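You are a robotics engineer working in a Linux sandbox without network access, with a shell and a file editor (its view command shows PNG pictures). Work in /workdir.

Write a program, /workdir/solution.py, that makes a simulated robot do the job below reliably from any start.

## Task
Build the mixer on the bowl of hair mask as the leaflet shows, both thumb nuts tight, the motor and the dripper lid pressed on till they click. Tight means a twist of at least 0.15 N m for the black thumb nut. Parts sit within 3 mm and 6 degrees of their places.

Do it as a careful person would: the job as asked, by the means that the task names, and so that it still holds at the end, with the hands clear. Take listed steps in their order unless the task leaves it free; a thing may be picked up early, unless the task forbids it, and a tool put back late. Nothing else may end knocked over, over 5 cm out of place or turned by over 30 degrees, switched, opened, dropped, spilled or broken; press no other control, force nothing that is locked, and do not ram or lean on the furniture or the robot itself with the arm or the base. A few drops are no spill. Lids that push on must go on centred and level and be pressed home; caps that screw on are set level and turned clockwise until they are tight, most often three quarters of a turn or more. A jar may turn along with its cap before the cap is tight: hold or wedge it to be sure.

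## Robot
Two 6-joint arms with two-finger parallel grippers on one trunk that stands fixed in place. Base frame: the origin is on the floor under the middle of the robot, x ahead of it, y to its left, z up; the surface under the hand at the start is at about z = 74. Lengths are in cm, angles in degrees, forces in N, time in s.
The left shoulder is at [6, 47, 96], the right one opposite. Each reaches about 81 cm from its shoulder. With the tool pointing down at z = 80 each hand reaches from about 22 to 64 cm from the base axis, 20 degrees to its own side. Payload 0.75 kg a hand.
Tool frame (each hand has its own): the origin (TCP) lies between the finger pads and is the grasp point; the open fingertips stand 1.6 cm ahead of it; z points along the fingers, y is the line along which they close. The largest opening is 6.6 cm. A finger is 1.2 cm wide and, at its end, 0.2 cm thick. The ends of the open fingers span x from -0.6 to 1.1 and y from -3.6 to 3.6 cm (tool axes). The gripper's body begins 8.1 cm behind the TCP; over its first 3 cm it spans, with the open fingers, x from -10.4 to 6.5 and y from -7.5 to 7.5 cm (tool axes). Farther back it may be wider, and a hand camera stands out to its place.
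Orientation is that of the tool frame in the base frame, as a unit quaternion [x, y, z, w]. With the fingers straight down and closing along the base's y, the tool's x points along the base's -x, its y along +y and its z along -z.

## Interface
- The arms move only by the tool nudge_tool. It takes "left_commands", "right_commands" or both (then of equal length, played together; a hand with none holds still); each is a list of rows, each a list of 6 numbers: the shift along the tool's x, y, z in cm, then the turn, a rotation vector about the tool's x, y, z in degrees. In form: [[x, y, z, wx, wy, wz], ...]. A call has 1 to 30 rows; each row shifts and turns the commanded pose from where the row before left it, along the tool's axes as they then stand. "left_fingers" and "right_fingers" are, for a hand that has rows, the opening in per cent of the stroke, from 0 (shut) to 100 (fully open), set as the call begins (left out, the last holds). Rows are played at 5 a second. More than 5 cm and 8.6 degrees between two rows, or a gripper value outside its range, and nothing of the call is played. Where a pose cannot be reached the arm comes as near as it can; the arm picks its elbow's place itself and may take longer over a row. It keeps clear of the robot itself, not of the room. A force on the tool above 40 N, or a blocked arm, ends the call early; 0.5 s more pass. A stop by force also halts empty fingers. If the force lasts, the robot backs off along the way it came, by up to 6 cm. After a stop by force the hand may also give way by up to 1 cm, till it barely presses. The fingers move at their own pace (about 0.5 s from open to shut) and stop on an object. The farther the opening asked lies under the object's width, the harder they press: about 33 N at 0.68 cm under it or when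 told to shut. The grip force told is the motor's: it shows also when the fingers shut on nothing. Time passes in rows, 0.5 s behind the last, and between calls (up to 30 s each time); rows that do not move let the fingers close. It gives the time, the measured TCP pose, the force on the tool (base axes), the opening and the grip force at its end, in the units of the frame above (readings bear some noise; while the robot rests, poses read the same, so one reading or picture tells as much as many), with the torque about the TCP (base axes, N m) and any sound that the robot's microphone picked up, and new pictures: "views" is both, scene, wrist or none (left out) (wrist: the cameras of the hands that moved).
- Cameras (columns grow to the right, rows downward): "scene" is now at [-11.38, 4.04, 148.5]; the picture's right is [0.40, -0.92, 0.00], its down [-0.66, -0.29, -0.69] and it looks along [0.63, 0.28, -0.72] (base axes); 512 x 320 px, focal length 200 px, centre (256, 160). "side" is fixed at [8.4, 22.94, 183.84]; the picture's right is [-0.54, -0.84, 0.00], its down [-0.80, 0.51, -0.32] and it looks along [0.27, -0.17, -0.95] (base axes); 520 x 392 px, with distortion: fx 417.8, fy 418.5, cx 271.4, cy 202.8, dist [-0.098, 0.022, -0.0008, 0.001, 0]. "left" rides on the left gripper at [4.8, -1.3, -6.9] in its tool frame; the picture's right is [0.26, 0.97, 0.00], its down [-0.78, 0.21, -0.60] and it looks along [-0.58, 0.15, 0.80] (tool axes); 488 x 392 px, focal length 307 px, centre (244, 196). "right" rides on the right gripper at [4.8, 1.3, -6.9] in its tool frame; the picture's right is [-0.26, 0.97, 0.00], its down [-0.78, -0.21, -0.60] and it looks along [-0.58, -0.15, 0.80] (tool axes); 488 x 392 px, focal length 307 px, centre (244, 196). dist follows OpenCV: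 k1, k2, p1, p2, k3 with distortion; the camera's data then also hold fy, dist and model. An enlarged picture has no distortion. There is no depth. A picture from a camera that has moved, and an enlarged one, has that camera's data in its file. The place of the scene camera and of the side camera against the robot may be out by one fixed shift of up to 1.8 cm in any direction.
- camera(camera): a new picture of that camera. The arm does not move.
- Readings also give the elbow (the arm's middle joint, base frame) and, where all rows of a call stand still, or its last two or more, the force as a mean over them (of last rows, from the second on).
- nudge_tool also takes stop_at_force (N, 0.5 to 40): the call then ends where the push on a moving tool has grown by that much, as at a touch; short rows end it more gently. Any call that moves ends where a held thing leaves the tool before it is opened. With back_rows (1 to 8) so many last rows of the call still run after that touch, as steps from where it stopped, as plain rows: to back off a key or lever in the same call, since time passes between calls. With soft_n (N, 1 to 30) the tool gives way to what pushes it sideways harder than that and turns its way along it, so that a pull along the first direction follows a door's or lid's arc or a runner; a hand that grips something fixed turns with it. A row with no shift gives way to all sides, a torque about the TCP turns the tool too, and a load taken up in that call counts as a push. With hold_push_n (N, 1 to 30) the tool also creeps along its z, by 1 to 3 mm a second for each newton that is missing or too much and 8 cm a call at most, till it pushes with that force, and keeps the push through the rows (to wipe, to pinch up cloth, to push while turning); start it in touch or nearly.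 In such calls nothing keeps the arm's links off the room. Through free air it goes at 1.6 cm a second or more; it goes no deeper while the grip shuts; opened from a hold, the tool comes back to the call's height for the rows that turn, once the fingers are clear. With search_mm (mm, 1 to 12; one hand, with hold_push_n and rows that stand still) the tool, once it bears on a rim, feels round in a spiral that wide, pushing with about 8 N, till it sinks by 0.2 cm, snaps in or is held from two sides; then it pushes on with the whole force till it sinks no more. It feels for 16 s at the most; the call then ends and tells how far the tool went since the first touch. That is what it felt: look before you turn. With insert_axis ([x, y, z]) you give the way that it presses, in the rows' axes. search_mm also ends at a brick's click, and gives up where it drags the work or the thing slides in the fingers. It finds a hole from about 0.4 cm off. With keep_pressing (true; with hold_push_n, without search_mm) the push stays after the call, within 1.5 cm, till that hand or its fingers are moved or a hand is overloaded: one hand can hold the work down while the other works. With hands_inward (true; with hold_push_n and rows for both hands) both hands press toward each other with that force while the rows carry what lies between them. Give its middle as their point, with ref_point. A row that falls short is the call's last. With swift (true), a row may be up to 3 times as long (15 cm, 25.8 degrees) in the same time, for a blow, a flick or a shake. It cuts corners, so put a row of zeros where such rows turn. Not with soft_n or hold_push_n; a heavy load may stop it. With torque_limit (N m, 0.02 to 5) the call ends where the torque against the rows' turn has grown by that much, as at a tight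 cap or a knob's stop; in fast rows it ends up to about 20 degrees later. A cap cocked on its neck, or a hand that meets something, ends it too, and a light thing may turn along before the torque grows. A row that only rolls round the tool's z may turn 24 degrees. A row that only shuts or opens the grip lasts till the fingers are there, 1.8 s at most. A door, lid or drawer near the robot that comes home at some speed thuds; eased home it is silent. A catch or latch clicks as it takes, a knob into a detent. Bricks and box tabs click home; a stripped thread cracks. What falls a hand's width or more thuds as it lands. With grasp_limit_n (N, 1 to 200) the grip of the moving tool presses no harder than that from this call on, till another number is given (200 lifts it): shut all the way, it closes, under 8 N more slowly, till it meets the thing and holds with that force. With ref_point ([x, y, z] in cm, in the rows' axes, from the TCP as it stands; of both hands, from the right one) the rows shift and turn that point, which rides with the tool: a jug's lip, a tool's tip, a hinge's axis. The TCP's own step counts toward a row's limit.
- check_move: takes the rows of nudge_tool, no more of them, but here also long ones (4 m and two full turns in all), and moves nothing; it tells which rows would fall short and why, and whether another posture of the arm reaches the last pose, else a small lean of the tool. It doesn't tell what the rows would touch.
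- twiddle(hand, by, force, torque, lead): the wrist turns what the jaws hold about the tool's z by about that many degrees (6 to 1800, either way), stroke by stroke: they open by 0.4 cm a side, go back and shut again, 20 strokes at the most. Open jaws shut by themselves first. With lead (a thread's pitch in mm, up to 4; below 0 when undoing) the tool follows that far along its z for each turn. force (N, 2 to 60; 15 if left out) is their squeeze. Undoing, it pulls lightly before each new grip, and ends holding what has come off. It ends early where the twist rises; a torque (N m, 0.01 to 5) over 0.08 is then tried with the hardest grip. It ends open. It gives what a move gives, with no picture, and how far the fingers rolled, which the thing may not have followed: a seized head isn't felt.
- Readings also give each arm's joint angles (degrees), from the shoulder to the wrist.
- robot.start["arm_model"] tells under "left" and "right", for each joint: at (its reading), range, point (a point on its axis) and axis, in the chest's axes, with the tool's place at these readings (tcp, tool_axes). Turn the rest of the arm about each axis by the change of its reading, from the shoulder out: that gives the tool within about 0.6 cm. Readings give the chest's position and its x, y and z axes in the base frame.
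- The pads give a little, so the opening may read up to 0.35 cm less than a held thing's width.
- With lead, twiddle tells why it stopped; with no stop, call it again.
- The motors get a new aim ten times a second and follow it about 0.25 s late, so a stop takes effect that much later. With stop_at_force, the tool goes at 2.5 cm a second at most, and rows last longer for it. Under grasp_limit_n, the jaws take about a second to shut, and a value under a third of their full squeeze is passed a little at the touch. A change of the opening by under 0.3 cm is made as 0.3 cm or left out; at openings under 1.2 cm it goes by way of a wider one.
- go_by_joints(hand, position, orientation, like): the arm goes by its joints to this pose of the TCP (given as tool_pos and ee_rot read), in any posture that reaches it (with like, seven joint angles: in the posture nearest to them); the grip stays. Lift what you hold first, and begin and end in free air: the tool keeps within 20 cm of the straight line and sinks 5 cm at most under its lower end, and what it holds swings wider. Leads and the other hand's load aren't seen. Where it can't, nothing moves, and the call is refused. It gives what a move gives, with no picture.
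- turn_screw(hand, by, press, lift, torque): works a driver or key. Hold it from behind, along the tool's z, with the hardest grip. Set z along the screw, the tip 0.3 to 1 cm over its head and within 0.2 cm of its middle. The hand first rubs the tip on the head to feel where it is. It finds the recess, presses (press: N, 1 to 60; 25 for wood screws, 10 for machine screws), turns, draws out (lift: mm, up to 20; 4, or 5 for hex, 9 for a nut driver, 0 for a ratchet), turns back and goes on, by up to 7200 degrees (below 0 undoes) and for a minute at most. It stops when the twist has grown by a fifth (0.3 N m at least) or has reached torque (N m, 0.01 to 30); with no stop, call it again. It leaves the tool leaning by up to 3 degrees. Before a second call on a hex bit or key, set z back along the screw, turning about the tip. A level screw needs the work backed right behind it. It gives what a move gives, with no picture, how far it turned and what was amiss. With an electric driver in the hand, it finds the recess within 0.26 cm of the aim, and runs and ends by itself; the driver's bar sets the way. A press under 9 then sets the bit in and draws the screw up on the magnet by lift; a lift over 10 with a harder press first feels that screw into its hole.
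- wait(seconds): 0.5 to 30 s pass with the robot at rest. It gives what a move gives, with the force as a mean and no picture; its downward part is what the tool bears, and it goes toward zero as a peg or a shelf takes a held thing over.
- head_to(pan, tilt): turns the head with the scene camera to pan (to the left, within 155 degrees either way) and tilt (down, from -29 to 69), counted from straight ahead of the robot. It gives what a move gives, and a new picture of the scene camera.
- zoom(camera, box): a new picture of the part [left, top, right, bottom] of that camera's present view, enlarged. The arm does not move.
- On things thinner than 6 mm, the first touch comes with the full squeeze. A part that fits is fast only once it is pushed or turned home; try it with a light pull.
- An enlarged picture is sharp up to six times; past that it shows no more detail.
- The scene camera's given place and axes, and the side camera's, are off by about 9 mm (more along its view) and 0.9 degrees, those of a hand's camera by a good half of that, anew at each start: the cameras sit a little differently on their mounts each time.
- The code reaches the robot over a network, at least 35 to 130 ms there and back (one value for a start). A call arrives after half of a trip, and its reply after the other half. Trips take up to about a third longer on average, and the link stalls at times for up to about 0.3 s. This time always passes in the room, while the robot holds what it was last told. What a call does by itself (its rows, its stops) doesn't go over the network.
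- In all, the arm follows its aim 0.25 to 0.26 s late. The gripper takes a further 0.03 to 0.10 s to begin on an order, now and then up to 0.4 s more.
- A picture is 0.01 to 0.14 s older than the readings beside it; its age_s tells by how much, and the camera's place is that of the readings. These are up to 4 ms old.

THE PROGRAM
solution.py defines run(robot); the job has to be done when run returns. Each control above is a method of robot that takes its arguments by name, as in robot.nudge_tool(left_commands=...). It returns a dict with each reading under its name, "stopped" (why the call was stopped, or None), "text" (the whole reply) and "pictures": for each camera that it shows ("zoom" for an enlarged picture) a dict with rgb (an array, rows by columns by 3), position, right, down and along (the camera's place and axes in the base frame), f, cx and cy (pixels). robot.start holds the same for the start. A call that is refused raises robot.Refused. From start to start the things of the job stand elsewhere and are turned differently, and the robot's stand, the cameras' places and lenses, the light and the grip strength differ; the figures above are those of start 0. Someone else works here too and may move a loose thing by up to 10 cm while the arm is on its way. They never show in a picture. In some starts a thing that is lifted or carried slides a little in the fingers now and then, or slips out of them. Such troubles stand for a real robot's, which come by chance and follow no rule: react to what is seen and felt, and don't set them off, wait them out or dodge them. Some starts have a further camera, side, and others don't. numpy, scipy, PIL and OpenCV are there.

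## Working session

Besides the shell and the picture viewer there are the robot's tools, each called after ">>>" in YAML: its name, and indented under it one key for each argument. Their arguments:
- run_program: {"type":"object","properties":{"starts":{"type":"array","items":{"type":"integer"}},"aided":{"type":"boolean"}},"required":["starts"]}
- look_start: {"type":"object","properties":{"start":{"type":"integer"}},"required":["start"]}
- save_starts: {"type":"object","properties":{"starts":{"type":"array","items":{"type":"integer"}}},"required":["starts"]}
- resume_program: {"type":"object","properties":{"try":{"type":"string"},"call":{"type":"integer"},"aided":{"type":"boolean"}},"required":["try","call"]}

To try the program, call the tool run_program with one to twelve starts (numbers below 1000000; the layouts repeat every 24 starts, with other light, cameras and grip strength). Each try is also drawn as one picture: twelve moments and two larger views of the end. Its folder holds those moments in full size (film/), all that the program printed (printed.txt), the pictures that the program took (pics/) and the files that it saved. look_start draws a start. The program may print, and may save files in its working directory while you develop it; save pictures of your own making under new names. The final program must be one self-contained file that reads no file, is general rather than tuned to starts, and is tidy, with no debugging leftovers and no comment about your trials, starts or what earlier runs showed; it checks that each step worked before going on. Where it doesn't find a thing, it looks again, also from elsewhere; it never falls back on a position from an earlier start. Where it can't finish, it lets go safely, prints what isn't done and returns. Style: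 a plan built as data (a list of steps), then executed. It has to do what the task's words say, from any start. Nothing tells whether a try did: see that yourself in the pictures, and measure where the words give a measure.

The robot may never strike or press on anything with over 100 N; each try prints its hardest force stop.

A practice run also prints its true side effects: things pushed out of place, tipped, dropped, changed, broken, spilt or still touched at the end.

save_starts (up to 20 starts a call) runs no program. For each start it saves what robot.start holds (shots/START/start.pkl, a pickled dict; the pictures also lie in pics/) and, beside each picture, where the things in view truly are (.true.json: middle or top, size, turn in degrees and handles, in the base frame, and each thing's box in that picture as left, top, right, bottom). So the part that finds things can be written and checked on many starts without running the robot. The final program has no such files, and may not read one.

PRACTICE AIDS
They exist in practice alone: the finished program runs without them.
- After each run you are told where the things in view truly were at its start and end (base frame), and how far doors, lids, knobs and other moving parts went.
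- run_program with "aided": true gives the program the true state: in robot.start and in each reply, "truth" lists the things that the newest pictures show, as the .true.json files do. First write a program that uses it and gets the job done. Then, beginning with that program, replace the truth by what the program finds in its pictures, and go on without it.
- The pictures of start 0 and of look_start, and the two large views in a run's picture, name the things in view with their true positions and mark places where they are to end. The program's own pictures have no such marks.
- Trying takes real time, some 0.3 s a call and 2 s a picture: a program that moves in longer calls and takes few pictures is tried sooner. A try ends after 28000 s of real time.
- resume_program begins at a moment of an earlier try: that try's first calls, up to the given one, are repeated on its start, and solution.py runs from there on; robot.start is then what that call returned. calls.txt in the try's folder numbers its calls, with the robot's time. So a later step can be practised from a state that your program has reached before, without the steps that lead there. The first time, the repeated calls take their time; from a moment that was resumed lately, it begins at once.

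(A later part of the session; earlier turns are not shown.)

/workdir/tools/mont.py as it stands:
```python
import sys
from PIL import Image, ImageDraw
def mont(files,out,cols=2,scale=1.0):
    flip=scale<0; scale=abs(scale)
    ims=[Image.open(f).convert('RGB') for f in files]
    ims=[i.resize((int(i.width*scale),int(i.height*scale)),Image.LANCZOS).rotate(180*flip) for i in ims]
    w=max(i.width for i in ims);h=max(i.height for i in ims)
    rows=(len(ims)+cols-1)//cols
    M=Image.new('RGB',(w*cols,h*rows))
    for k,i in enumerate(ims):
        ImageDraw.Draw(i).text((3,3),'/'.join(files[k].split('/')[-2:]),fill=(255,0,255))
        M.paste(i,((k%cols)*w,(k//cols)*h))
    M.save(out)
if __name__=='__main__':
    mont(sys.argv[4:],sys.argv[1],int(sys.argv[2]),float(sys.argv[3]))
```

```bash
cd /workdir; for r in 124:944 132:972 145:852; do s=${r%:*}; c=${r#*:}; awk -v c=$c '$1>=c-22 && $1<=c+12' runs/063_start$s/log.txt | grep "IDENT\|PICK\|fingers\|MISHAP\|!\|moved\|settle\|PASS\|pin score" | cut -c1-150 | tail -14; echo; done; python3 tools/mont.py /tmp/a.png 3 1.2 runs/063_start139/m/0276_lid.jpg runs/063_start139/m/0383_lid.jpg runs/063_start139/m/0255_lid.jpg
```

```text
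 940   settle [ 0.   -0.04 -0.1   0.09  0.16 -0.25]
 942   moved red drip pin [61.9, -19.0, 78.7] -86.0 -> [62.5, -18.6, 78.7] -89.0
 942   fingers right 0 -> 0.0 25.4
 943   fingers right 2.5 -> 2.5 0.1
 944 MISHAP drip pin: the fingers did not get the drip pin
 954   m r drip pin score 0.70 seen 69 step [ 0.06 -0.04 -0.17 -0.39 -0.53 -0.05] chi 0 true [ 0.13 -0.29 -0.35] tilt 0.7/0
 954   m r drip pin score 0.72 seen 71 step [-0.1   0.14  0.01  0.52  0.54 -3.15] chi 10 true [ 0.05 -0.24 -0.28] tilt 0.1/0
 954   m FAIL r drip pin score 0.28 seen 72 step [-0.79  0.47  2.29 -0.09 -0.17 -0.21] chi 19 true [ 0.02 -0.28 -2.34] tilt 104.0/0
 954   m FAIL r drip pin score 0.02 seen 98 step [ 0.05  0.23 -0.64  4.23  6.29  2.6 ] chi 1 true [ 0.02 -0.28 -2.34] tilt 104.0/0
 954   m r drip pin score 0.70 seen 69 step [ 0.06 -0.04 -0.17 -0.39 -0.53 -0.05] chi 0 true [ 0.13 -0.29 -0.35] tilt 0.7/0
 954   m r drip pin score 0.72 seen 71 step [-0.1   0.14  0.01  0.52  0.54 -3.15] chi 10 true [ 0.05 -0.24 -0.28] tilt 0.1/0
 954 IDENT drip pin [ 62.55 -18.84  78.42] tilt 0 true [ 0.05 -0.24 -0.28] 0
 954 PICK right drip pin pitch -75 w 1.5 at [ 62.55 -18.84  78.42]
 956   m r drip pin score 0.84 seen 76 step [ 0.1   0.09 -0.09  0.12 -0.02  0.27] chi 3 true [ 0.06 -0.1  -0.27] tilt 0.2/0

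 972 MISHAP drip pin: the fingers did not get the drip pin
 982   m r drip pin score 0.75 seen 68 step [-0.05  0.    0.15 -0.1  -0.61 -0.01] chi 0 true [ 0.4   1.26 -0.25] tilt 0.6/0
 982   m r drip pin score 0.68 seen 71 step [ -0.11   0.11  -0.03   0.64   0.46 -16.22] chi 9 true [ 0.31  1.27 -0.19] tilt 0.4/0
 982   m FAIL r drip pin score 0.12 seen 102 step [-0.04 -0.09  0.51 -1.8  -2.52 -0.62] chi 0 true [ 0.63  2.87 -3.18] tilt 81.1/0
 982   m FAIL r drip pin score 0.05 seen 102 step [ -0.01  -0.3    0.78  -6.26 -12.01  -6.96] chi 4 true [ 0.63  2.87 -3.18] tilt 81.1/0
 982   m FAIL r drip pin score 0.07 seen 92 step [  0.34  -0.07  -1.09 -14.46   0.57  -3.53] chi 3 true [ 0.88  0.54 -3.05] tilt 78.5/0
 982   m FAIL r drip pin score 0.15 seen 112 step [ 0.19 -0.15  0.51 -6.87  0.85  0.88] chi 4 true [ 0.88  0.54 -3.05] tilt 78.5/0
 982   m r drip pin score 0.75 seen 67 step [-0.69  1.63  0.29 14.71  8.69 -1.88] chi 49 true [0.45 1.19 0.01] tilt 0.7/0
 982   m r drip pin score 0.67 seen 71 step [-0.17  0.17  0.24  0.45  0.53 -0.51] chi 13 true [ 0.15  1.3  -0.31] tilt 0.3/0
 982   m r drip pin score 0.75 seen 68 step [-0.05  0.    0.15 -0.1  -0.61 -0.01] chi 0 true [ 0.4   1.26 -0.25] tilt 0.6/0
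 982   m r drip pin score 0.68 seen 71 step [ -0.11   0.11  -0.03   0.64   0.46 -16.22] chi 9 true [ 0.31  1.27 -0.19] tilt 0.4/0
 982 IDENT drip pin [ 61.11 -21.33  78.51] tilt 0 true [ 0.31  1.27 -0.19] 0
 982 PICK right drip pin pitch -75 w 1.5 at [ 61.11 -21.33  78.51]
 984   m r drip pin score 0.78 seen 75 step [ 0.09  0.09 -0.12  0.13  0.06 -1.08] chi 2 true [ 0.28  1.43 -0.19] tilt 0.5/0

 850   fingers right 0 -> 0.0 24.8
 851   fingers right 2.5 -> 2.49 0.0
 852 MISHAP drip pin: the fingers did not get the drip pin
 861   m r drip pin score 0.72 seen 73 step [-0.07 -0.01  0.21 -0.02 -0.66 -0.03] chi 0 true [ 0.31  0.09 -0.23] tilt 0.7/0
 861   m r drip pin score 0.71 seen 73 step [ -0.12   0.12  -0.03   0.62   0.53 -17.58] chi 11 true [ 0.2   0.09 -0.15] tilt 0.5/0
 861   m FAIL r drip pin score 0.15 seen 94 step [-0.    0.17  0.47  6.96 -7.8   3.92] chi 2 true [ 0.45 -1.81 -2.72] tilt 97.4/0
 861   m FAIL r drip pin score 0.05 seen 131 step [ 0.74 -0.14  0.16 -1.4   1.9  -9.48] chi 3 true [ 0.45 -1.81 -2.72] tilt 97.4/0
 861   m r drip pin score 0.60 seen 72 step [  0.99  -0.86   0.56  16.48 -21.63 -15.46] chi 35 true [ 0.02  0.15 -0.33] tilt 0.6/0
 861   m r drip pin score 0.71 seen 72 step [ 0.16  0.06  0.24  0.67  0.58 -1.58] chi 4 true [-0.01  0.61 -0.49] tilt 0.7/0
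 861   m r drip pin score 0.72 seen 73 step [-0.07 -0.01  0.21 -0.02 -0.66 -0.03] chi 0 true [ 0.31  0.09 -0.23] tilt 0.7/0
 861   m r drip pin score 0.71 seen 73 step [ -0.12   0.12  -0.03   0.62   0.53 -17.58] chi 11 true [ 0.2   0.09 -0.15] tilt 0.5/0
 861 IDENT drip pin [ 55.9  -14.01  78.55] tilt 0 true [ 0.2   0.09 -0.15] 0
 861 PICK right drip pin pitch -75 w 1.5 at [ 55.9  -14.01  78.55]
 863   m r drip pin score 0.80 seen 75 step [ 0.09  0.11 -0.13  0.04 -0.1   1.63] chi 3 true [ 0.19  0.21 -0.15] tilt 0.5/0
```

View /tmp/a.png

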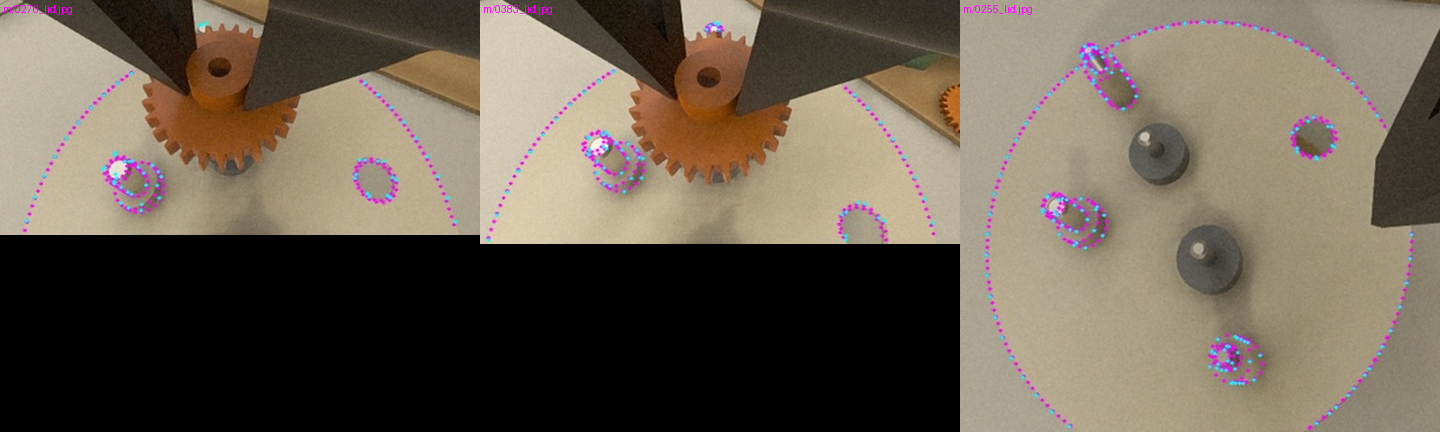

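```bash
cd /workdir; for s in 124 132 145 138; do echo == $s; awk '/STEP drip pin/{f=1} /CHECKPOINT drip pin/{f=0} f' runs/063_start$s/log.txt | grep -A7 "PICK" | grep -v travel | cut -c1-150 | head -17; done; sed -n 123,135p src/c_parts.py; sed -n 1,110p src/g_grips.py
```

```text
== 124
 934 PICK right drip pin pitch -75 w 1.5 at [ 61.96 -19.15  78.39]
 937   m r drip pin score 0.81 seen 75 step [-0.09  0.12 -0.06 -0.04  0.22  0.39] chi 1 true [ 0.06 -0.13 -0.31] tilt 0.4/0
 940   settle [ 0.   -0.04 -0.1   0.09  0.16 -0.25]
 942   moved red drip pin [61.9, -19.0, 78.7] -86.0 -> [62.5, -18.6, 78.7] -89.0
 942   fingers right 0 -> 0.0 25.4
 943   fingers right 2.5 -> 2.5 0.1
 944 MISHAP drip pin: the fingers did not get the drip pin
--
 954 PICK right drip pin pitch -75 w 1.5 at [ 62.55 -18.84  78.42]
 956   m r drip pin score 0.84 seen 76 step [ 0.1   0.09 -0.09  0.12 -0.02  0.27] chi 3 true [ 0.06 -0.1  -0.27] tilt 0.2/0
 960   settle [ 0.06 -0.09 -0.04 -0.29 -0.01 -0.29]
 962   moved red drip pin [62.5, -18.6, 78.7] -89.0 -> [63.1, -18.9, 78.7] -82.0
 962   fingers right 0 -> 1.35 33.5
 964   m r drip pin score 0.65 seen 91 step [ 0.1   0.04 -0.07  0.06 -1.59  0.19] chi 1 true [ 0.08 -0.04 -0.29] tilt 1.5/1
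== 132
 961 PICK right drip pin pitch -75 w 1.5 at [ 60.24 -21.66  78.61]
 964   m r drip pin score 0.73 seen 75 step [-0.04  0.16 -0.06  0.3  -0.   -1.14] chi 2 true [ 0.35  1.33 -0.09] tilt 0.2/0
 968   settle [ 0.17  0.07  0.61  0.42 -0.98  0.5 ]
 970   moved red drip pin [59.9, -23.0, 78.7] -92.0 -> [60.8, -22.6, 78.7] -87.0
 970   fingers right 0 -> 0.0 25.5
 971   fingers right 2.5 -> 2.51 0.0
 972 MISHAP drip pin: the fingers did not get the drip pin
--
 982 PICK right drip pin pitch -75 w 1.5 at [ 61.11 -21.33  78.51]
 984   m r drip pin score 0.78 seen 75 step [ 0.09  0.09 -0.12  0.13  0.06 -1.08] chi 2 true [ 0.28  1.43 -0.19] tilt 0.5/0
 986   settle [-0.02 -0.01  0.04  0.4  -0.05  0.27]
 987   moved red drip pin [60.8, -22.6, 78.7] -87.0 -> [60.8, -22.6, 78.7] -108.0
 988   moved red drip pin [60.8, -22.6, 78.7] -108.0 -> [61.5, -22.9, 78.7] -108.0
 988   fingers right 0 -> 1.32 32.9
 990   m r drip pin score 0.63 seen 85 step [ 0.05  0.16 -0.01 -0.13  0.43  0.21] chi 2 true [ 0.28  1.43 -0.18] tilt 0.6/1
== 145
 842 PICK right drip pin pitch -75 w 1.5 at [ 55.15 -14.98  78.7 ]
 844   m r drip pin score 0.73 seen 75 step [-0.02  0.15 -0.11  0.22 -0.03  1.82] chi 1 true [ 0.23  0.23 -0.  ] tilt 0.5/0
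 848   settle [ 0.02  0.02  0.01 -0.12 -0.03 -0.02]
 850   moved red drip pin [54.9, -15.3, 78.7] -95.0 -> [55.7, -14.1, 78.7] -32.0
 850   fingers right 0 -> 0.0 24.8
 851   fingers right 2.5 -> 2.49 0.0
 852 MISHAP drip pin: the fingers did not get the drip pin
--
 861 PICK right drip pin pitch -75 w 1.5 at [ 55.9  -14.01  78.55]
 863   m r drip pin score 0.80 seen 75 step [ 0.09  0.11 -0.13  0.04 -0.1   1.63] chi 3 true [ 0.19  0.21 -0.15] tilt 0.5/0
 865   settle [ 0.02 -0.06  0.02  0.33 -0.24  0.06]
 866   moved red drip pin [55.7, -14.1, 78.7] -32.0 -> [55.7, -14.1, 78.7] -47.0
 867   moved red drip pin [55.7, -14.1, 78.7] -47.0 -> [56.2, -14.3, 78.7] -47.0
 867   fingers right 0 -> 1.34 33.2
 869   m r drip pin score 0.58 seen 103 step [ 0.    0.05 -0.05 -1.09  0.75  0.15] chi 1 true [ 0.2   0.2  -0.17] tilt 0.6/1
== 138
 955 PICK right drip pin pitch -30 w 1.5 at [ 54.85 -17.29  78.57]
 958   m r drip pin score 0.74 seen 58 step [ 0.02 -0.03 -0.01  0.07 -0.03  1.83] chi 0 true [-0.64  0.21 -0.13] tilt 0.3/0
 960   settle [ 0.02 -0.06 -0.11  0.1   0.06  0.05]
 962   fingers right 0 -> 1.32 33.2
 964   m r drip pin score 0.70 seen 39 step [-0.07  0.09  0.01  0.13  0.59  0.01] chi 1 true [-0.7   0.23 -0.08] tilt 1.1/0
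 964   NOFIT cost inf slant 30.0 q [45. 70. 11. 29. 99. 93.] strain inf [-3.08 -0.05  6.7 ]
 964 PASS right [-135, -135, -135, -135, -135, -135, -135, -135]
TIP = 1.64
PAD = np.array([0.3, 0.0, 0.7])
STROKE = 6.6
FINGER = ((TIP, -0.155, 0.837, 0.0, 0.156), (-3.0, -1.83, 1.75, 0.47, 2.21),   # sections: z, then from and to in x and in y
          (-4.4, -2.3, 2.1, 0.6, 3.1), (-8.1, -2.0, 2.6, 0.6, 3.4))
PALM = (((-2.3, 2.7), (-7.5, 7.5), (-10.6, -8.1)), ((2.7, 6.5), (-2.6, 2.6), (-9.6, -6.5)),
        ((-10.4, -2.3), (-2.4, 2.4), (-14.5, -9.0)), ((-3.2, 3.2), (-3.6, 3.6), (-22.0, -10.6)))


def finger_blocks(gap, sections, grown=0.0):
    return [Block([(x, side * (gap / 2 + y), z + grown) for z, x0, x1, y0, y1 in sections
                   for x in (x0 - grown, x1 + grown) for y in (y0, y1 + grown)], "black") for side in (1, -1)]

# ---------------------------------------------------------------- ways to hold a part

SPINS = turn(2, np.arange(0, 360, 15))
LEEWAY = 0.5   # between each open finger and the part
AJAR = 0.7     # how far the fingers open where two hands meet


def spread_balls(frames, balls):
    """The balls as each of the frames carries them."""
    middles = balls[:, :3] @ np.swapaxes(frames[..., :3, :3], -1, -2) + frames[..., None, :3, 3]
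    return np.concatenate([middles, np.broadcast_to(balls[:, 3:], middles.shape[:-1] + (1,))], -1)


def lowest(balls):
    return (balls[..., 2] - balls[..., 3]).min(-1)


@cache
def filling_of(kind):
    """Balls that fill a part, for keeping it clear of things while it is carried."""
    shape, size = kind.shape, max(kind.shape.radius / 6, 0.5)
    grid = np.array(list(product(*[fill(c - h, c + h, 0.7 * size) for c, h in zip(shape.centre, shape.half)])))
    inside = grid[shape.distance(grid) < 0.5 * size]
    return np.c_[inside, np.full(len(inside), 0.7 * size)]


@cache
def skin_of(kind):
    """Points all over the surface of a part."""
    shape = kind.shape
    points = shape.centre + (shape.half + 0.03) * np.random.default_rng(0).uniform(-1, 1, (150000, 3))
    return points[np.abs(shape.distance(points)) < 0.03][:2500]


def room_for(balls, bodies, limit=1.0):
    """For each set of balls, its least distance from the bodies, up to a limit."""
    flat = balls.reshape(-1, 4)
    gap = np.full(len(flat), limit)
    if len(flat):
        low, high = flat[:, :3].min(0) - 6, flat[:, :3].max(0) + 6
        for shape, frame in bodies:
            centre = carry(frame, shape.centre)
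            if (centre + shape.radius > low).all() and (centre - shape.radius < high).all():
                local = carry(inverse(frame), flat[:, :3])
                near = (np.abs(local - shape.centre) - shape.half).max(1) < flat[:, 3] + limit
                if near.any():
                    gap[near] = np.minimum(gap[near], shape.distance(local[near]) - flat[near, 3])
    return gap.reshape(balls.shape[:-1]).min(-1)


def opening(width):
    return round(min(width + 2 * LEEWAY, STROKE), 1)


def between_pads(points, margin=0.0):
    """Which points, in the tool's frame, lie between the pads and so far within their edges."""
    x, back = points[..., 0], TIP - points[..., 2]
    return (back > 0.05 + margin) & (back < 1.8 - margin) & (x > margin - 0.12 - 0.36 * back) & (x < 0.8 - margin + 0.2 * back)


def bite(holds, handle, low, high):
    """How long a piece of a band lies between the pads."""
    axis = np.array([(*handle, height, 0) for height in np.linspace(low, high, 60)])
    return (high - low) * between_pads(spread_balls(holds, axis)).mean(-1)


@dataclass
class Grips:
    """All ways to hold a kind of part: holds[k, s] is the part's frame in the tool's, for grip k at spin s."""

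    holds: np.ndarray
    width: np.ndarray
    cost: np.ndarray


def holds_on(kind, band, pitch, spin):
    """A few good holds on one band of a part at one pitch, each with the length that it grasps."""
    radius, low, high = band
    long = high - low > 2.5
    heights = np.linspace(low + 0.8, high - 0.8, 3) if long else np.linspace(low + 0.2, high - 0.2, 5)
    across = 0.0 if kind is NUT and pitch == 0 else 0.3
    holds = np.array([shift(across, 0, depth) @ turn(1, 180 + pitch) @ spin @ shift(-kind.handle[0], -kind.handle[1], -height)
                      for height in heights for depth in ((0.7,) if long or kind.keyed else (0.7, 0.9, 1.1, 1.3))])
    grasped, body = bite(holds, kind.handle, low, high), [(kind.shape, shift())]
    shut = spread_balls(inverse(holds), hand_balls(round(2 * radius + 0.4, 1)))
    wide = spread_balls(inverse(holds)[:, None] @ [shift(), shift(z=-1.5)], hand_balls(opening(2 * radius)))
    good = (grasped > 0.42) & (room_for(shut, body) > 0.15) & (room_for(wide, body).min(1) > 0.15)
    holds, grasped = holds[good], grasped[good]
    if long or not good.any():
        return zip(holds, grasped)
    tips = (inverse(holds) @ (0.35, 0, TIP, 1))[:, 2]
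    shallow, enough = tips * np.cos(np.radians(pitch)), 0.83 if kind.slender else 0.6
    best = [merit.argmax() for merit in (grasped + 0.01 * shallow, np.minimum(grasped, enough) + 0.1 * shallow, tips, -tips)]
    best = list(set(best[:1 if kind.keyed else 4 if 45 < abs(pitch) < 135 else 2] + [shallow.argmax()] * (not kind.keyed)))
    return zip(holds[best], grasped[best])


@cache
def grips_of(kind):
    found = []
    pitches, spins = (range(-60, 61, 15), SPINS) if kind.keyed else (range(-165, 181, 15), SPINS[:1])
    for band, pitch, spin in product(kind.bands, pitches, spins):
        for hold, grasped in holds_on(kind, band, pitch, spin):
            lever = carry(hold, kind.shape.centre) - PAD
            cost = grasped ** (-5 if kind.slender else -1) + kind.bands.index(band)
            cost += kind.heft * length(lever) + 0.15 * abs(lever[0]) * kind.keyed
            found.append(([hold] if kind.keyed else hold @ SPINS, 2 * band[0], cost))
    return Grips(*map(np.array, zip(*found)))
```

```bash
cd /workdir; ls; wc -l src/*.py; grep -n "def close_on" -A45 src/j_hands.py
```

```text
__pycache__
core.py
dev.py
dev_wrapper.py
exp0.py
exp1.py
exp2.py
harness.py
kin0.py
pics
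runs
shots
solution.py
src
src_041
src_042
src_046
src_053
src_054
src_055
src_057
src_063
start0
tools
v
   135 src/a_base.py
   221 src/b_solids.py
   174 src/c_parts.py
   218 src/d_view.py
   158 src/e_belief.py
   273 src/f_arm.py
   135 src/g_grips.py
   107 src/h_spot.py
   274 src/h_table.py
   260 src/h_takestock.py
   202 src/i_ways.py
   203 src/j_hands.py
   311 src/k_fit.py
   297 src/m_job.py
  2968 total
17:def close_on(arm, thing, width):
18-    arm.fingers(0)
19-    if not width - 0.55 < arm.gap < width + 0.12:
20-        withdraw(arm, opening(width))
21-        thing.loosen(0.5, 8)
22-        raise Mishap(f"the fingers did not get the {thing.kind.name}")
23-    take_on(arm, thing, width)
24-
25-
26-def take_on(arm, thing, width, centred=True):
27-    """Notes that a thing rides with the hand from now on. The pads centre a round stretch."""
28-    local = inverse(arm.frame) @ thing.frame
29-    handle = carry(local, (*thing.kind.handle, 0))
30-    between = handle + local[:3, 2] * ((PAD - handle) @ local[:3, 2])
31-    thing.attach(arm, shift(0, -between[1] * centred) @ local, np.zeros((6, 6)))
32-    arm.load, arm.width = thing, width
33-    thing.stir(0.12, 3.0)
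34-
35-
36-def check_grip(arm):
37-    thing = arm.load
38-    if arm.shut_on_nothing:
39-        let_go(arm)
40-        raise Lost(thing)
41-
42-
43-def check_load(bench, arm):
44-    """Makes sure that the hand still has its part, and finds how it lies there."""
45-    check_grip(arm)
46-    thing = arm.load
47-    if not any(bench.look(arm, part) for part in [thing, *bench.kin(thing)]):
48-        raise Mishap(f"the {thing.kind.name} can't be made out in the hand")
49-
50-
51-def let_go(arm, parent=None):
52-    """Opens the fingers; the thing stays where it is."""
53-    thing, frame = arm.load, arm.load.frame
54-    arm.fingers(opening(arm.width))
55-    arm.load = None
56-    thing.attach(parent, frame if parent is None else inverse(parent.frame) @ frame, doubt(0.15, 3.0))
57-
58-
59-def reach_for(bench, arm, thing, hold, width):
60-    """Brings the open fingers round a thing."""
61-    planned = thing.frame
62-
```

```bash
cd /workdir; grep -n "def find" -A60 src/h_table.py; grep -n "def holds_on" -A70 src/g_grips.py
```

```text
153:    def find(self, camera, view, *parts):
154-        """Measures a thing that may have moved, a little or else a good deal. The farther, the better it has to match.
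155-
156-        A part that rides on it may be named too, and is then judged along with it."""
157-        parts[-1].stir(*STIRS[0])
158-        outcomes, shown = [(0, self.belief.state())], {part: self.shown(camera, view, part) for part in parts}
159-        for level, stir in enumerate(STIRS):
160-            with self.belief.trial():
161-                if level:
162-                    parts[-1].stir(*stir)
163-                scores = [(self.measure(camera, view, part, 0.21 + 0.055 * level), shown[part] + 1)
164-                          for part in sorted(parts, key=shown.get, reverse=True)]
165-                scores = np.array([pair for pair in scores if pair[0] is not None]).reshape(-1, 2)
166-                if not len(scores) and len(outcomes) == 1:
167-                    return None
168-                score = scores[:, 0] @ scores[:, 1] / max(scores[:, 1].sum(), 1) * (not parts[0].out_of_pads)
169-                if score:
170-                    outcomes.append((score - 0.055 * level, self.belief.state()))
171-            if score > 0.42:
172-                break
173-        score, state = max(outcomes, key=lambda outcome: outcome[0])
174-        self.belief.go_back(state)
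175-        return score
176-
177-    def look(self, arm, thing, kin=(), most=5.0):
178-        """Takes a picture of a thing and gives what find gives. Its kin are measured too, and may vouch for it."""
179-        view = self.snap(arm, [thing], most)
180-        cover = [other for other in kin if other.kind is COVER and other.parent is thing]   # it hides most of the lid
181-        found = self.find(arm.camera, view, thing, *cover)
182-        vouched = [self.measure(arm.camera, view, other) for other in kin if other not in cover]
183-        return found or (None if any(vouched) else found)
184-
185-    # moving about
186-
187-    def swept(self, arm, postures, gap):
188-        """For each posture, balls that fill the arm, its hand and its load."""
189-        balls = hand_balls(round(max(arm.gap, gap or 0), 1))
190-        if arm.load:
191-            balls = np.vstack([balls, spread_balls(arm.load.local, filling_of(arm.load.kind))])
192-        return np.concatenate([spread_balls(arm.tool_at(postures), balls), arm.limb_balls(postures)], -2)
193-
194-    def clearance(self, arm, postures, gap=None, limit=3.0, without=()):
195-        """For each posture, how far the arm, its hand and its load stay from everything."""
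196-        balls = self.swept(arm, postures, gap)
197-        others = [arm.mate.body] + ([arm.mate.load.body] if arm.mate.load else [])
198-        limbs = arm.mate.limb_balls(arm.mate.joints)
199-        large = balls[..., balls.reshape(-1, balls.shape[-2], 4)[0, :, 3] > 2, None, :]
200-        apart = (np.linalg.norm(large[..., :3] - limbs[:, :3], axis=-1) - large[..., 3] - limbs[:, 3]).min((-1, -2))
201-        return np.minimum(room_for(balls, self.bodies(*without) + others, limit), apart)
202-
203-    def route(self, arm, goal, gap=None):
204-        """Postures to pass on the way to a goal posture, and by how much that way falls short of a safe distance."""
205-        options = []
206-        for first, last in sorted(product((0, 6, 12, 20, 28), repeat=2), key=sum):
207-            corners = np.array([arm.joints, arm.raised(arm.joints, first), arm.raised(goal, last), goal])
208-            if np.isfinite(strain(corners[1:3][[first > 0, last > 0]])).all():
209-                counts = [int(np.abs(b - a) @ (0.5, 0.5, 0.4, 0.15, 0.2, 0.08)) + 1 for a, b in zip(corners, corners[1:])]
210-                way = np.vstack([np.linspace(a, b, n, endpoint=False) for a, b, n in zip(corners, corners[1:], counts)] + [goal])
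211-                room, tips = self.clearance(arm, way, gap), arm.tool_at(way)[:, :3, 3]
212-                ends = [room[k] + 0.25 * np.linalg.norm(tips - tips[k], axis=1) - 0.2 for k in (0, -1)]
213-                low = lowest(self.swept(arm, way, gap))
76:def holds_on(kind, band, pitch, spin):
77-    """A few good holds on one band of a part at one pitch, each with the length that it grasps."""
78-    radius, low, high = band
79-    long = high - low > 2.5
80-    heights = np.linspace(low + 0.8, high - 0.8, 3) if long else np.linspace(low + 0.2, high - 0.2, 5)
81-    across = 0.0 if kind is NUT and pitch == 0 else 0.3
82-    holds = np.array([shift(across, 0, depth) @ turn(1, 180 + pitch) @ spin @ shift(-kind.handle[0], -kind.handle[1], -height)
83-                      for height in heights for depth in ((0.7,) if long or kind.keyed else (0.7, 0.9, 1.1, 1.3))])
84-    grasped, body = bite(holds, kind.handle, low, high), [(kind.shape, shift())]
85-    shut = spread_balls(inverse(holds), hand_balls(round(2 * radius + 0.4, 1)))
86-    wide = spread_balls(inverse(holds)[:, None] @ [shift(), shift(z=-1.5)], hand_balls(opening(2 * radius)))
87-    good = (grasped > 0.42) & (room_for(shut, body) > 0.15) & (room_for(wide, body).min(1) > 0.15)
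88-    holds, grasped = holds[good], grasped[good]
89-    if long or not good.any():
90-        return zip(holds, grasped)
91-    tips = (inverse(holds) @ (0.35, 0, TIP, 1))[:, 2]
92-    shallow, enough = tips * np.cos(np.radians(pitch)), 0.83 if kind.slender else 0.6
93-    best = [merit.argmax() for merit in (grasped + 0.01 * shallow, np.minimum(grasped, enough) + 0.1 * shallow, tips, -tips)]
94-    best = list(set(best[:1 if kind.keyed else 4 if 45 < abs(pitch) < 135 else 2] + [shallow.argmax()] * (not kind.keyed)))
95-    return zip(holds[best], grasped[best])
96-
97-
98-@cache
99-def grips_of(kind):
100-    found = []
101-    pitches, spins = (range(-60, 61, 15), SPINS) if kind.keyed else (range(-165, 181, 15), SPINS[:1])
102-    for band, pitch, spin in product(kind.bands, pitches, spins):
103-        for hold, grasped in holds_on(kind, band, pitch, spin):
104-            lever = carry(hold, kind.shape.centre) - PAD
105-            cost = grasped ** (-5 if kind.slender else -1) + kind.bands.index(band)
106-            cost += kind.heft * length(lever) + 0.15 * abs(lever[0]) * kind.keyed
107-            found.append(([hold] if kind.keyed else hold @ SPINS, 2 * band[0], cost))
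108-    return Grips(*map(np.array, zip(*found)))
109-
110-
111-def room_to_pass(grips, hold, width, stride):
112-    """For each grip and every so many of its spins, how well a second hand clears the one that has the part."""
113-    tools = hold @ inverse(grips.holds[:, ::stride])
114-    room = np.where(tools[..., 2, 2] < 0.05, 0.8, 0)
115-    for other, (mine, theirs) in product(np.unique(grips.width), ((0, 0), (0, AJAR), (AJAR, 0))):
116-        free = (room > 0.1) & (grips.width == other)[:, None]
117-        balls = spread_balls(tools[free], hand_balls(round(other + theirs, 1)))
118-        room[free] = np.minimum(room[free], room_for(balls, [(hand_shape(round(width + mine, 1)), shift())], 0.8))
119-    return room
120-
121-
122-def pinch_cost(room, least=0.1):
123-    return np.where(room > least, 0.3 / np.maximum(room, least), np.inf)
124-
125-
126-@cache
127-def passes_of(kind):
128-    """The cost of passing a part from each grip to each other grip."""
129-    grips = grips_of(kind)
130-    if kind.keyed:
131-        return np.full((len(grips.width),) * 2, np.inf)
132-    return np.array([pinch_cost(room_to_pass(grips, holds[0], width, 6).max(1), 0.2)
133-                     for holds, width in zip(grips.holds, grips.width)])
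134-
135-
```

```bash
cd /workdir; cat src/c_parts.py; sed -n 1,75p src/g_grips.py
```

```text
# ---------------------------------------------------------------- the parts and the hand


@dataclass(eq=False)
class Kind:
    """A sort of part. Its z axis points up once it is fitted."""

    name: str
    shape: Shape
    bands: tuple = ()        # (radius, low, high) of the round stretches that the fingers may take, the best first
    handle: tuple = (0, 0)   # where the axis of those stretches lies
    period: float = 0.0      # the turn after which it looks the same; 0 for a plain turned part
    keyed: bool = False      # it has to be fitted at a given turn
    stands: bool = True      # it may be set down upright on the way
    heft: float = 0.0        # how much it matters to hold it near its middle
    finest: float = 70.0     # pixels to the centimetre, beyond which its facets show
    rests: tuple = (0,)      # the tilts at which it may lie
    face: tuple = ()         # the gap of the fingertips and the height at which they press it home
    lift: float = 3.0        # how far it has to go straight up when it is taken
    slender: bool = False    # it needs a long bite, and its tip in sight while it is fitted


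def toothed(count, root, tip, height, colour):
    tooth = [(root, -0.12, 0), (tip, -0.051, 0), (tip, 0.051, 0), (root, 0.12, 0)]
    outline = np.vstack([carry(turn(2, 360 * k / count), tooth)[:, :2] for k in range(count)])
    wheel = Lathe([(0.3, 0, 1), (tip, 0, 0), (tip, height, 0), (0.3, height, 0)], colour, outline=0)
    return wheel, Trace(outline, height, facing=1), Trace(outline, 0, facing=-1)


def post(x, y, foot, wide, shoulder, slim, top, colour, chamfer=0.1):
    return Lathe([(0, foot, 0), (wide, foot, 0.5), (wide, shoulder, 0.5), (slim, shoulder, 0.5), (slim, top - chamfer, 0.4),
                  (slim - chamfer, top, 1), (0, top, 0)], colour, shift(x, y))


def mirrored(half):
    return np.vstack([half, np.multiply(half[::-1], (-1, 1))])


SHAFTS = ((2.2, 0.0), (-2.2, 0.0))
STUDS = ((5.5, 0.4), (-5.5, 0.4))
DRIVE = (1.2, 3.72)
SPOUT = (0.0, -5.5)
HOUSING = mirrored([(4.61, -3.0), (6.62, -1.21), (6.62, 2.39), (2.8, 6.42)])
CHAMBER = mirrored([(4.53, -2.8), (6.42, -1.12), (6.42, 2.31), (2.71, 6.22)])
WIRE = ((0.63, 0, 0.44), (1.93, 0, 0.82), (1.93, 0, 4.55), (0.3, 0, 5.98))
PINS = [Lathe([(0, 2.13, 0), (0.3, 2.13, 1), (0.3, 3.52, 2), (0.14, 3.72, 3), (0, 3.72, 0)], "steel", shift(x, y), 2)
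        for x, y in SHAFTS]

BOWL = Kind("bowl", Shape(
    Lathe([(0, 0, 0), (6.3, 0, 0.5), (7.8, 8.0, 1), (7.8, 8.6, 1), (7.8, 8.8, 0.2), (7.4, 8.8, 0.2), (6.4, 1.5, 0), (0, 1.5, 0)],
          "glass", outline=0),
    Lathe([(0, 1.5, 0), (6.4, 1.5, 0), (6.54, 2.13, 1), (0, 2.13, 0)], "mask", outline=0), *PINS),
    period=180, keyed=True)
BEATER = Kind("beater", Shape(
    Lathe([(0, 0, 0), (0.63, 0, 1), (0.63, 2.55, 0.5), (0.3, 3.03, 0.3), (0.3, 10.27, 1), (0.17, 10.4, 2), (0, 10.4, 0)],
          "steel"),
    *[rod(carry(turn(2, a), p), carry(turn(2, a), q), 0.095, "steel", 0.5)
      for a in (0, 90, 180, 270) for p, q in zip(WIRE, WIRE[1:])]),
    bands=((0.3, 6.4, 10.3),), period=90, stands=False, heft=0.05, rests=(0, 90, 101))
LID = Kind("lid", Shape(
    Lathe([(0, -1.27, 0), (7.3, -1.27, 0), (7.3, -0.45, 0), (8, -0.45, 0.5), (8, 0, 1), (0, 0, 0)], "cream"),
    *[Bore(x, y, 0, [(0.88, 0, 2), (0.79, 0.1, 2)]) for x, y in SHAFTS], Bore(*SPOUT, 0, [(0.82, 0, 2), (0.73, 0.1, 2)]),
    *[post(x, y, 0, 0.6, 2.83, 0.3, 4.13, "cream") for x, y in STUDS], post(*DRIVE, 0, 0.8, 0.9, 0.4, 3.24, "cream")),
    bands=((0.4, 0.9, 3.14),), handle=DRIVE, period=360, keyed=True)
BUSH = Kind("bush", Shape(
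    Lathe([(0.323, 0, 0.5), (0.637, 0, 0.5), (0.757, 0.12, 0.5), (0.757, 0.49, 0.5), (1.1, 0.49, 1), (1.1, 1.4, 1),
           (0.323, 1.4, 1)], "grey")),
    bands=((1.1, 0.49, 1.4),), rests=(0, 49, 90, 180))
ORANGE = Kind("orange gear", Shape(
    *toothed(28, 2.02, 2.33, 0.7, "orange"),
    Lathe([(0.323, 0.7, 0), (0.9, 0.7, 1), (0.9, 1.6, 2), (0.323, 1.6, 2)], "orange", outline=2)),
    bands=((0.9, 0.7, 1.6), (2.33, 0, 0.7)), period=360 / 28, rests=(0, 24, 148, 180))
BLUE = Kind("blue gear", Shape(
    *toothed(20, 1.42, 1.73, 0.7, "blue"),
    Lathe([(0.423, 0.7, 0), (0.8, 0.7, 0.5), (0.8, 2.6, 1), (0.423, 2.6, 1)], "blue")),
    bands=((0.8, 0.7, 2.6), (1.73, 0, 0.7)), period=360 / 20, rests=(0, 26, 112, 180))
COVER = Kind("cover", Shape(
    Hollow(prism(HOUSING, 0, 3.26, "green"), prism(CHAMBER, -5, 2.9, None)),
    Lathe([(2.25, 3.26, 0.5), (2.585, 3.26, 0.5), (2.585, 4.8, 1), (2.25, 4.8, 1)], "green", shift(*DRIVE)),
    Trace(CHAMBER, 0, 1.0, -1), Trace(CHAMBER, 2.9, 0.3, -1),
    *[circle(*xy, z, radius, weight, facing) for z, facing in ((3.26, 1), (2.9, -1))
      for xy, radius, weight in ((DRIVE, 0.96, 1), (STUDS[0], 0.36, 2), (STUDS[1], 0.36, 2))]),
    bands=((2.585, 3.26, 4.8),), handle=DRIVE, period=360, keyed=True, rests=(0, 180))
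NUT = Kind("thumb nut", Shape(
    Lathe([(0.328, 0.1, 0.5), (0.44, 0, 0.5), (0.717, 0, 1), (0.717, 0.706, 0.5), (0.98, 0.706, 0.3), (1.08, 0.81, 0.7),
           (1.08, 2.0, 1), (0.328, 2.0, 1)], "black")),
    bands=((1.09, 0.81, 2.0), (0.717, 0, 0.7)), finest=50, rests=(0, 90, 180))
MOTOR = Kind("motor", Shape(
    Lathe([(0, 0.8, 0), (1.09, 0.8, 0), (1.09, 0, 0.7), (2.045, 0, 0.5), (2.2, 0.155, 0.7), (2.2, 6.21, 0), (0, 6.21, 0)],
          "cream"),
    Lathe([(0, 6.21, 0), (2.2, 6.21, 1), (2.2, 7.4, 1), (0, 7.4, 0)], "green"),
    Lathe([(0, 7.4, 0), (2.2, 7.4, 0), (2.2, 8.78, 0.3), (1.774, 9.4, 0.5), (0, 9.4, 0)], "cream"),
    Lathe([(0, 9.4, 0), (1.084, 9.4, 1), (1.084, 9.7, 0.7), (0, 9.8, 0)], "green")),
    bands=((2.2, 0.2, 8.75),), heft=0.25, rests=(0, 90, 180), face=(3.2, 9.4))
DRIPPER = Kind("dripper", Shape(
    Lathe([(0.29, 0, 1), (0.545, 0, 0.5), (0.693, 0.15, 0.5), (0.693, 1.2, 0.7), (1.09, 1.2, 1), (1.9, 3.0, 0.5), (1.9, 6.2, 1),
           (1.6, 6.2, 1), (1.6, 3.1, 0), (0.29, 1.3, 0)], "yellow")),
    bands=((1.9, 3.0, 6.2), (0.693, 0.15, 1.2)), stands=False, heft=0.05, rests=(0, 66, 90, 180))
CAP = Kind("dripper lid", Shape(
    Lathe([(0.282, 0, 1), (1.46, 0, 1), (1.55, 0.12, 0), (1.55, 0.5, 0), (2.0, 0.5, 1), (2.0, 1.5, 1), (0.485, 1.5, 1.5),
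           (0.282, 1.3, 1.5)], "white")),
    bands=((2.0, 0.5, 1.5),), rests=(0, 24, 180), face=(2.2, 1.5))
PIN = Kind("drip pin", Shape(
    Lathe([(0, 0, 0), (0.08, 0, 0.5), (0.25, 0.55, 0), (0.25, 5.52, 0), (0, 5.52, 0)], "steel"),
    Lathe([(0, 5.52, 0), (0.75, 5.52, 1), (0.75, 7.04, 0.7), (0.6, 7.2, 0.7), (0, 7.2, 0)], "red")),
    bands=((0.75, 5.52, 7.05), (0.25, 1.2, 5.5)), stands=False, rests=(0, 86), lift=6.5, slender=True)
PLANK = box((-13.5, 13.5), (-15.5, 15.5), (0, 0.8), "wood")
PEG_BOARD = Kind("board with pegs", Shape(
    PLANK, *[rod((x, -11, 0.8), (x, -11, 2.8), 0.28, "wood", 6) for x in (2, 9.5)]),
    period=360, keyed=True)
HOLDER_BOARD = Kind("board with holders", Shape(
    PLANK, box((-10.6, -7.4), (9.4, 12.6), (0.8, 2.2), "wood", 3), box((4.9, 7.1), (9.9, 12.1), (0.8, 6.6), "wood", 3)),
    period=360, keyed=True)
LEAFLET = Kind("leaflet", Shape(
    *[Block([(x, y, z) for y in (-21, 21) for x, z in ((0, 0), (13.5, 26.5), (back, 0))], "white", weight)
      for back, weight in ((0.3, 1), (13.5, 0))]),
    period=90, keyed=True)
BOARDS = (HOLDER_BOARD, PEG_BOARD)
PIN_IN_HOLDER = shift(6, 11, 1.1)
STEADY = (*BOARDS, LEAFLET, BOWL)   # these stand flat on the table
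STOCK = (*BOARDS, LEAFLET, BOWL, LID, COVER, MOTOR, DRIPPER, ORANGE, ORANGE, BLUE, PIN, CAP, NUT, NUT, BUSH, BUSH, BEATER, BEATER)

TIP = 1.64
PAD = np.array([0.3, 0.0, 0.7])
STROKE = 6.6
FINGER = ((TIP, -0.155, 0.837, 0.0, 0.156), (-3.0, -1.83, 1.75, 0.47, 2.21),   # sections: z, then from and to in x and in y
          (-4.4, -2.3, 2.1, 0.6, 3.1), (-8.1, -2.0, 2.6, 0.6, 3.4))
PALM = (((-2.3, 2.7), (-7.5, 7.5), (-10.6, -8.1)), ((2.7, 6.5), (-2.6, 2.6), (-9.6, -6.5)),
        ((-10.4, -2.3), (-2.4, 2.4), (-14.5, -9.0)), ((-3.2, 3.2), (-3.6, 3.6), (-22.0, -10.6)))


def finger_blocks(gap, sections, grown=0.0):
    return [Block([(x, side * (gap / 2 + y), z + grown) for z, x0, x1, y0, y1 in sections
                   for x in (x0 - grown, x1 + grown) for y in (y0, y1 + grown)], "black") for side in (1, -1)]


@cache
def hand_shape(gap):
    """The hand with its fingers at a gap, a little larger than life."""
    return Shape(*finger_blocks(gap, FINGER[:2], 0.04), *finger_blocks(gap, FINGER[1:], 0.1),
                 *[box(*sides, "black") for sides in PALM])


@cache
def fingertips(gap):
    """The front parts of the fingers, with only the edges that are really there."""
    blocks = finger_blocks(gap, FINGER[:2])
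    for block in blocks:
        real = block.ends[:, :, 2].max(1) > 0
        block.ends, block.faces = block.ends[real], block.faces[real]
    return Shape(*blocks)


def fill(low, high, radius):
    """Middles of a row of balls that just fills a stretch."""
    inner = max(high - low - 2 * radius, 0)
    return (low + high) / 2 + np.linspace(-inner / 2, inner / 2, int(np.ceil(inner / (1.5 * radius))) + 1)


@cache
def hand_balls(gap):
    """Rows of x, y, z and radius that fill the hand."""
    balls, z = [], TIP - 0.1
    while z > -8:
        x0, x1, y0, y1 = (np.interp(-z, [-row[0] for row in FINGER], [row[k] for row in FINGER]) for k in range(1, 5))
        radius = (y1 - y0) / 2
        balls += [(x, side * (gap / 2 + y0 + radius), z, radius) for x in fill(x0, x1, radius) for side in (1, -1)]
        z -= 1.6 * radius
    for sides in PALM:
        radius = min(high - low for low, high in sides) / 2
        balls += [(*middle, 1.1 * radius) for middle in product(*[fill(low, high, radius) for low, high in sides])]
    return np.array(balls)


# ---------------------------------------------------------------- ways to hold a part

SPINS = turn(2, np.arange(0, 360, 15))
LEEWAY = 0.5   # between each open finger and the part
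AJAR = 0.7     # how far the fingers open where two hands meet


def spread_balls(frames, balls):
    """The balls as each of the frames carries them."""
    middles = balls[:, :3] @ np.swapaxes(frames[..., :3, :3], -1, -2) + frames[..., None, :3, 3]
    return np.concatenate([middles, np.broadcast_to(balls[:, 3:], middles.shape[:-1] + (1,))], -1)


def lowest(balls):
    return (balls[..., 2] - balls[..., 3]).min(-1)


@cache
def filling_of(kind):
    """Balls that fill a part, for keeping it clear of things while it is carried."""
    shape, size = kind.shape, max(kind.shape.radius / 6, 0.5)
    grid = np.array(list(product(*[fill(c - h, c + h, 0.7 * size) for c, h in zip(shape.centre, shape.half)])))
    inside = grid[shape.distance(grid) < 0.5 * size]
    return np.c_[inside, np.full(len(inside), 0.7 * size)]


@cache
def skin_of(kind):
    """Points all over the surface of a part."""
    shape = kind.shape
    points = shape.centre + (shape.half + 0.03) * np.random.default_rng(0).uniform(-1, 1, (150000, 3))
    return points[np.abs(shape.distance(points)) < 0.03][:2500]


def room_for(balls, bodies, limit=1.0):
    """For each set of balls, its least distance from the bodies, up to a limit."""
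    flat = balls.reshape(-1, 4)
    gap = np.full(len(flat), limit)
    if len(flat):
        low, high = flat[:, :3].min(0) - 6, flat[:, :3].max(0) + 6
        for shape, frame in bodies:
            centre = carry(frame, shape.centre)
            if (centre + shape.radius > low).all() and (centre - shape.radius < high).all():
                local = carry(inverse(frame), flat[:, :3])
                near = (np.abs(local - shape.centre) - shape.half).max(1) < flat[:, 3] + limit
                if near.any():
                    gap[near] = np.minimum(gap[near], shape.distance(local[near]) - flat[near, 3])
    return gap.reshape(balls.shape[:-1]).min(-1)


def opening(width):
    return round(min(width + 2 * LEEWAY, STROKE), 1)


def between_pads(points, margin=0.0):
    """Which points, in the tool's frame, lie between the pads and so far within their edges."""
    x, back = points[..., 0], TIP - points[..., 2]
    return (back > 0.05 + margin) & (back < 1.8 - margin) & (x > margin - 0.12 - 0.36 * back) & (x < 0.8 - margin + 0.2 * back)


def bite(holds, handle, low, high):
    """How long a piece of a band lies between the pads."""
    axis = np.array([(*handle, height, 0) for height in np.linspace(low, high, 60)])
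    return (high - low) * between_pads(spread_balls(holds, axis)).mean(-1)


@dataclass
class Grips:
    """All ways to hold a kind of part: holds[k, s] is the part's frame in the tool's, for grip k at spin s."""

    holds: np.ndarray
    width: np.ndarray
    cost: np.ndarray
```

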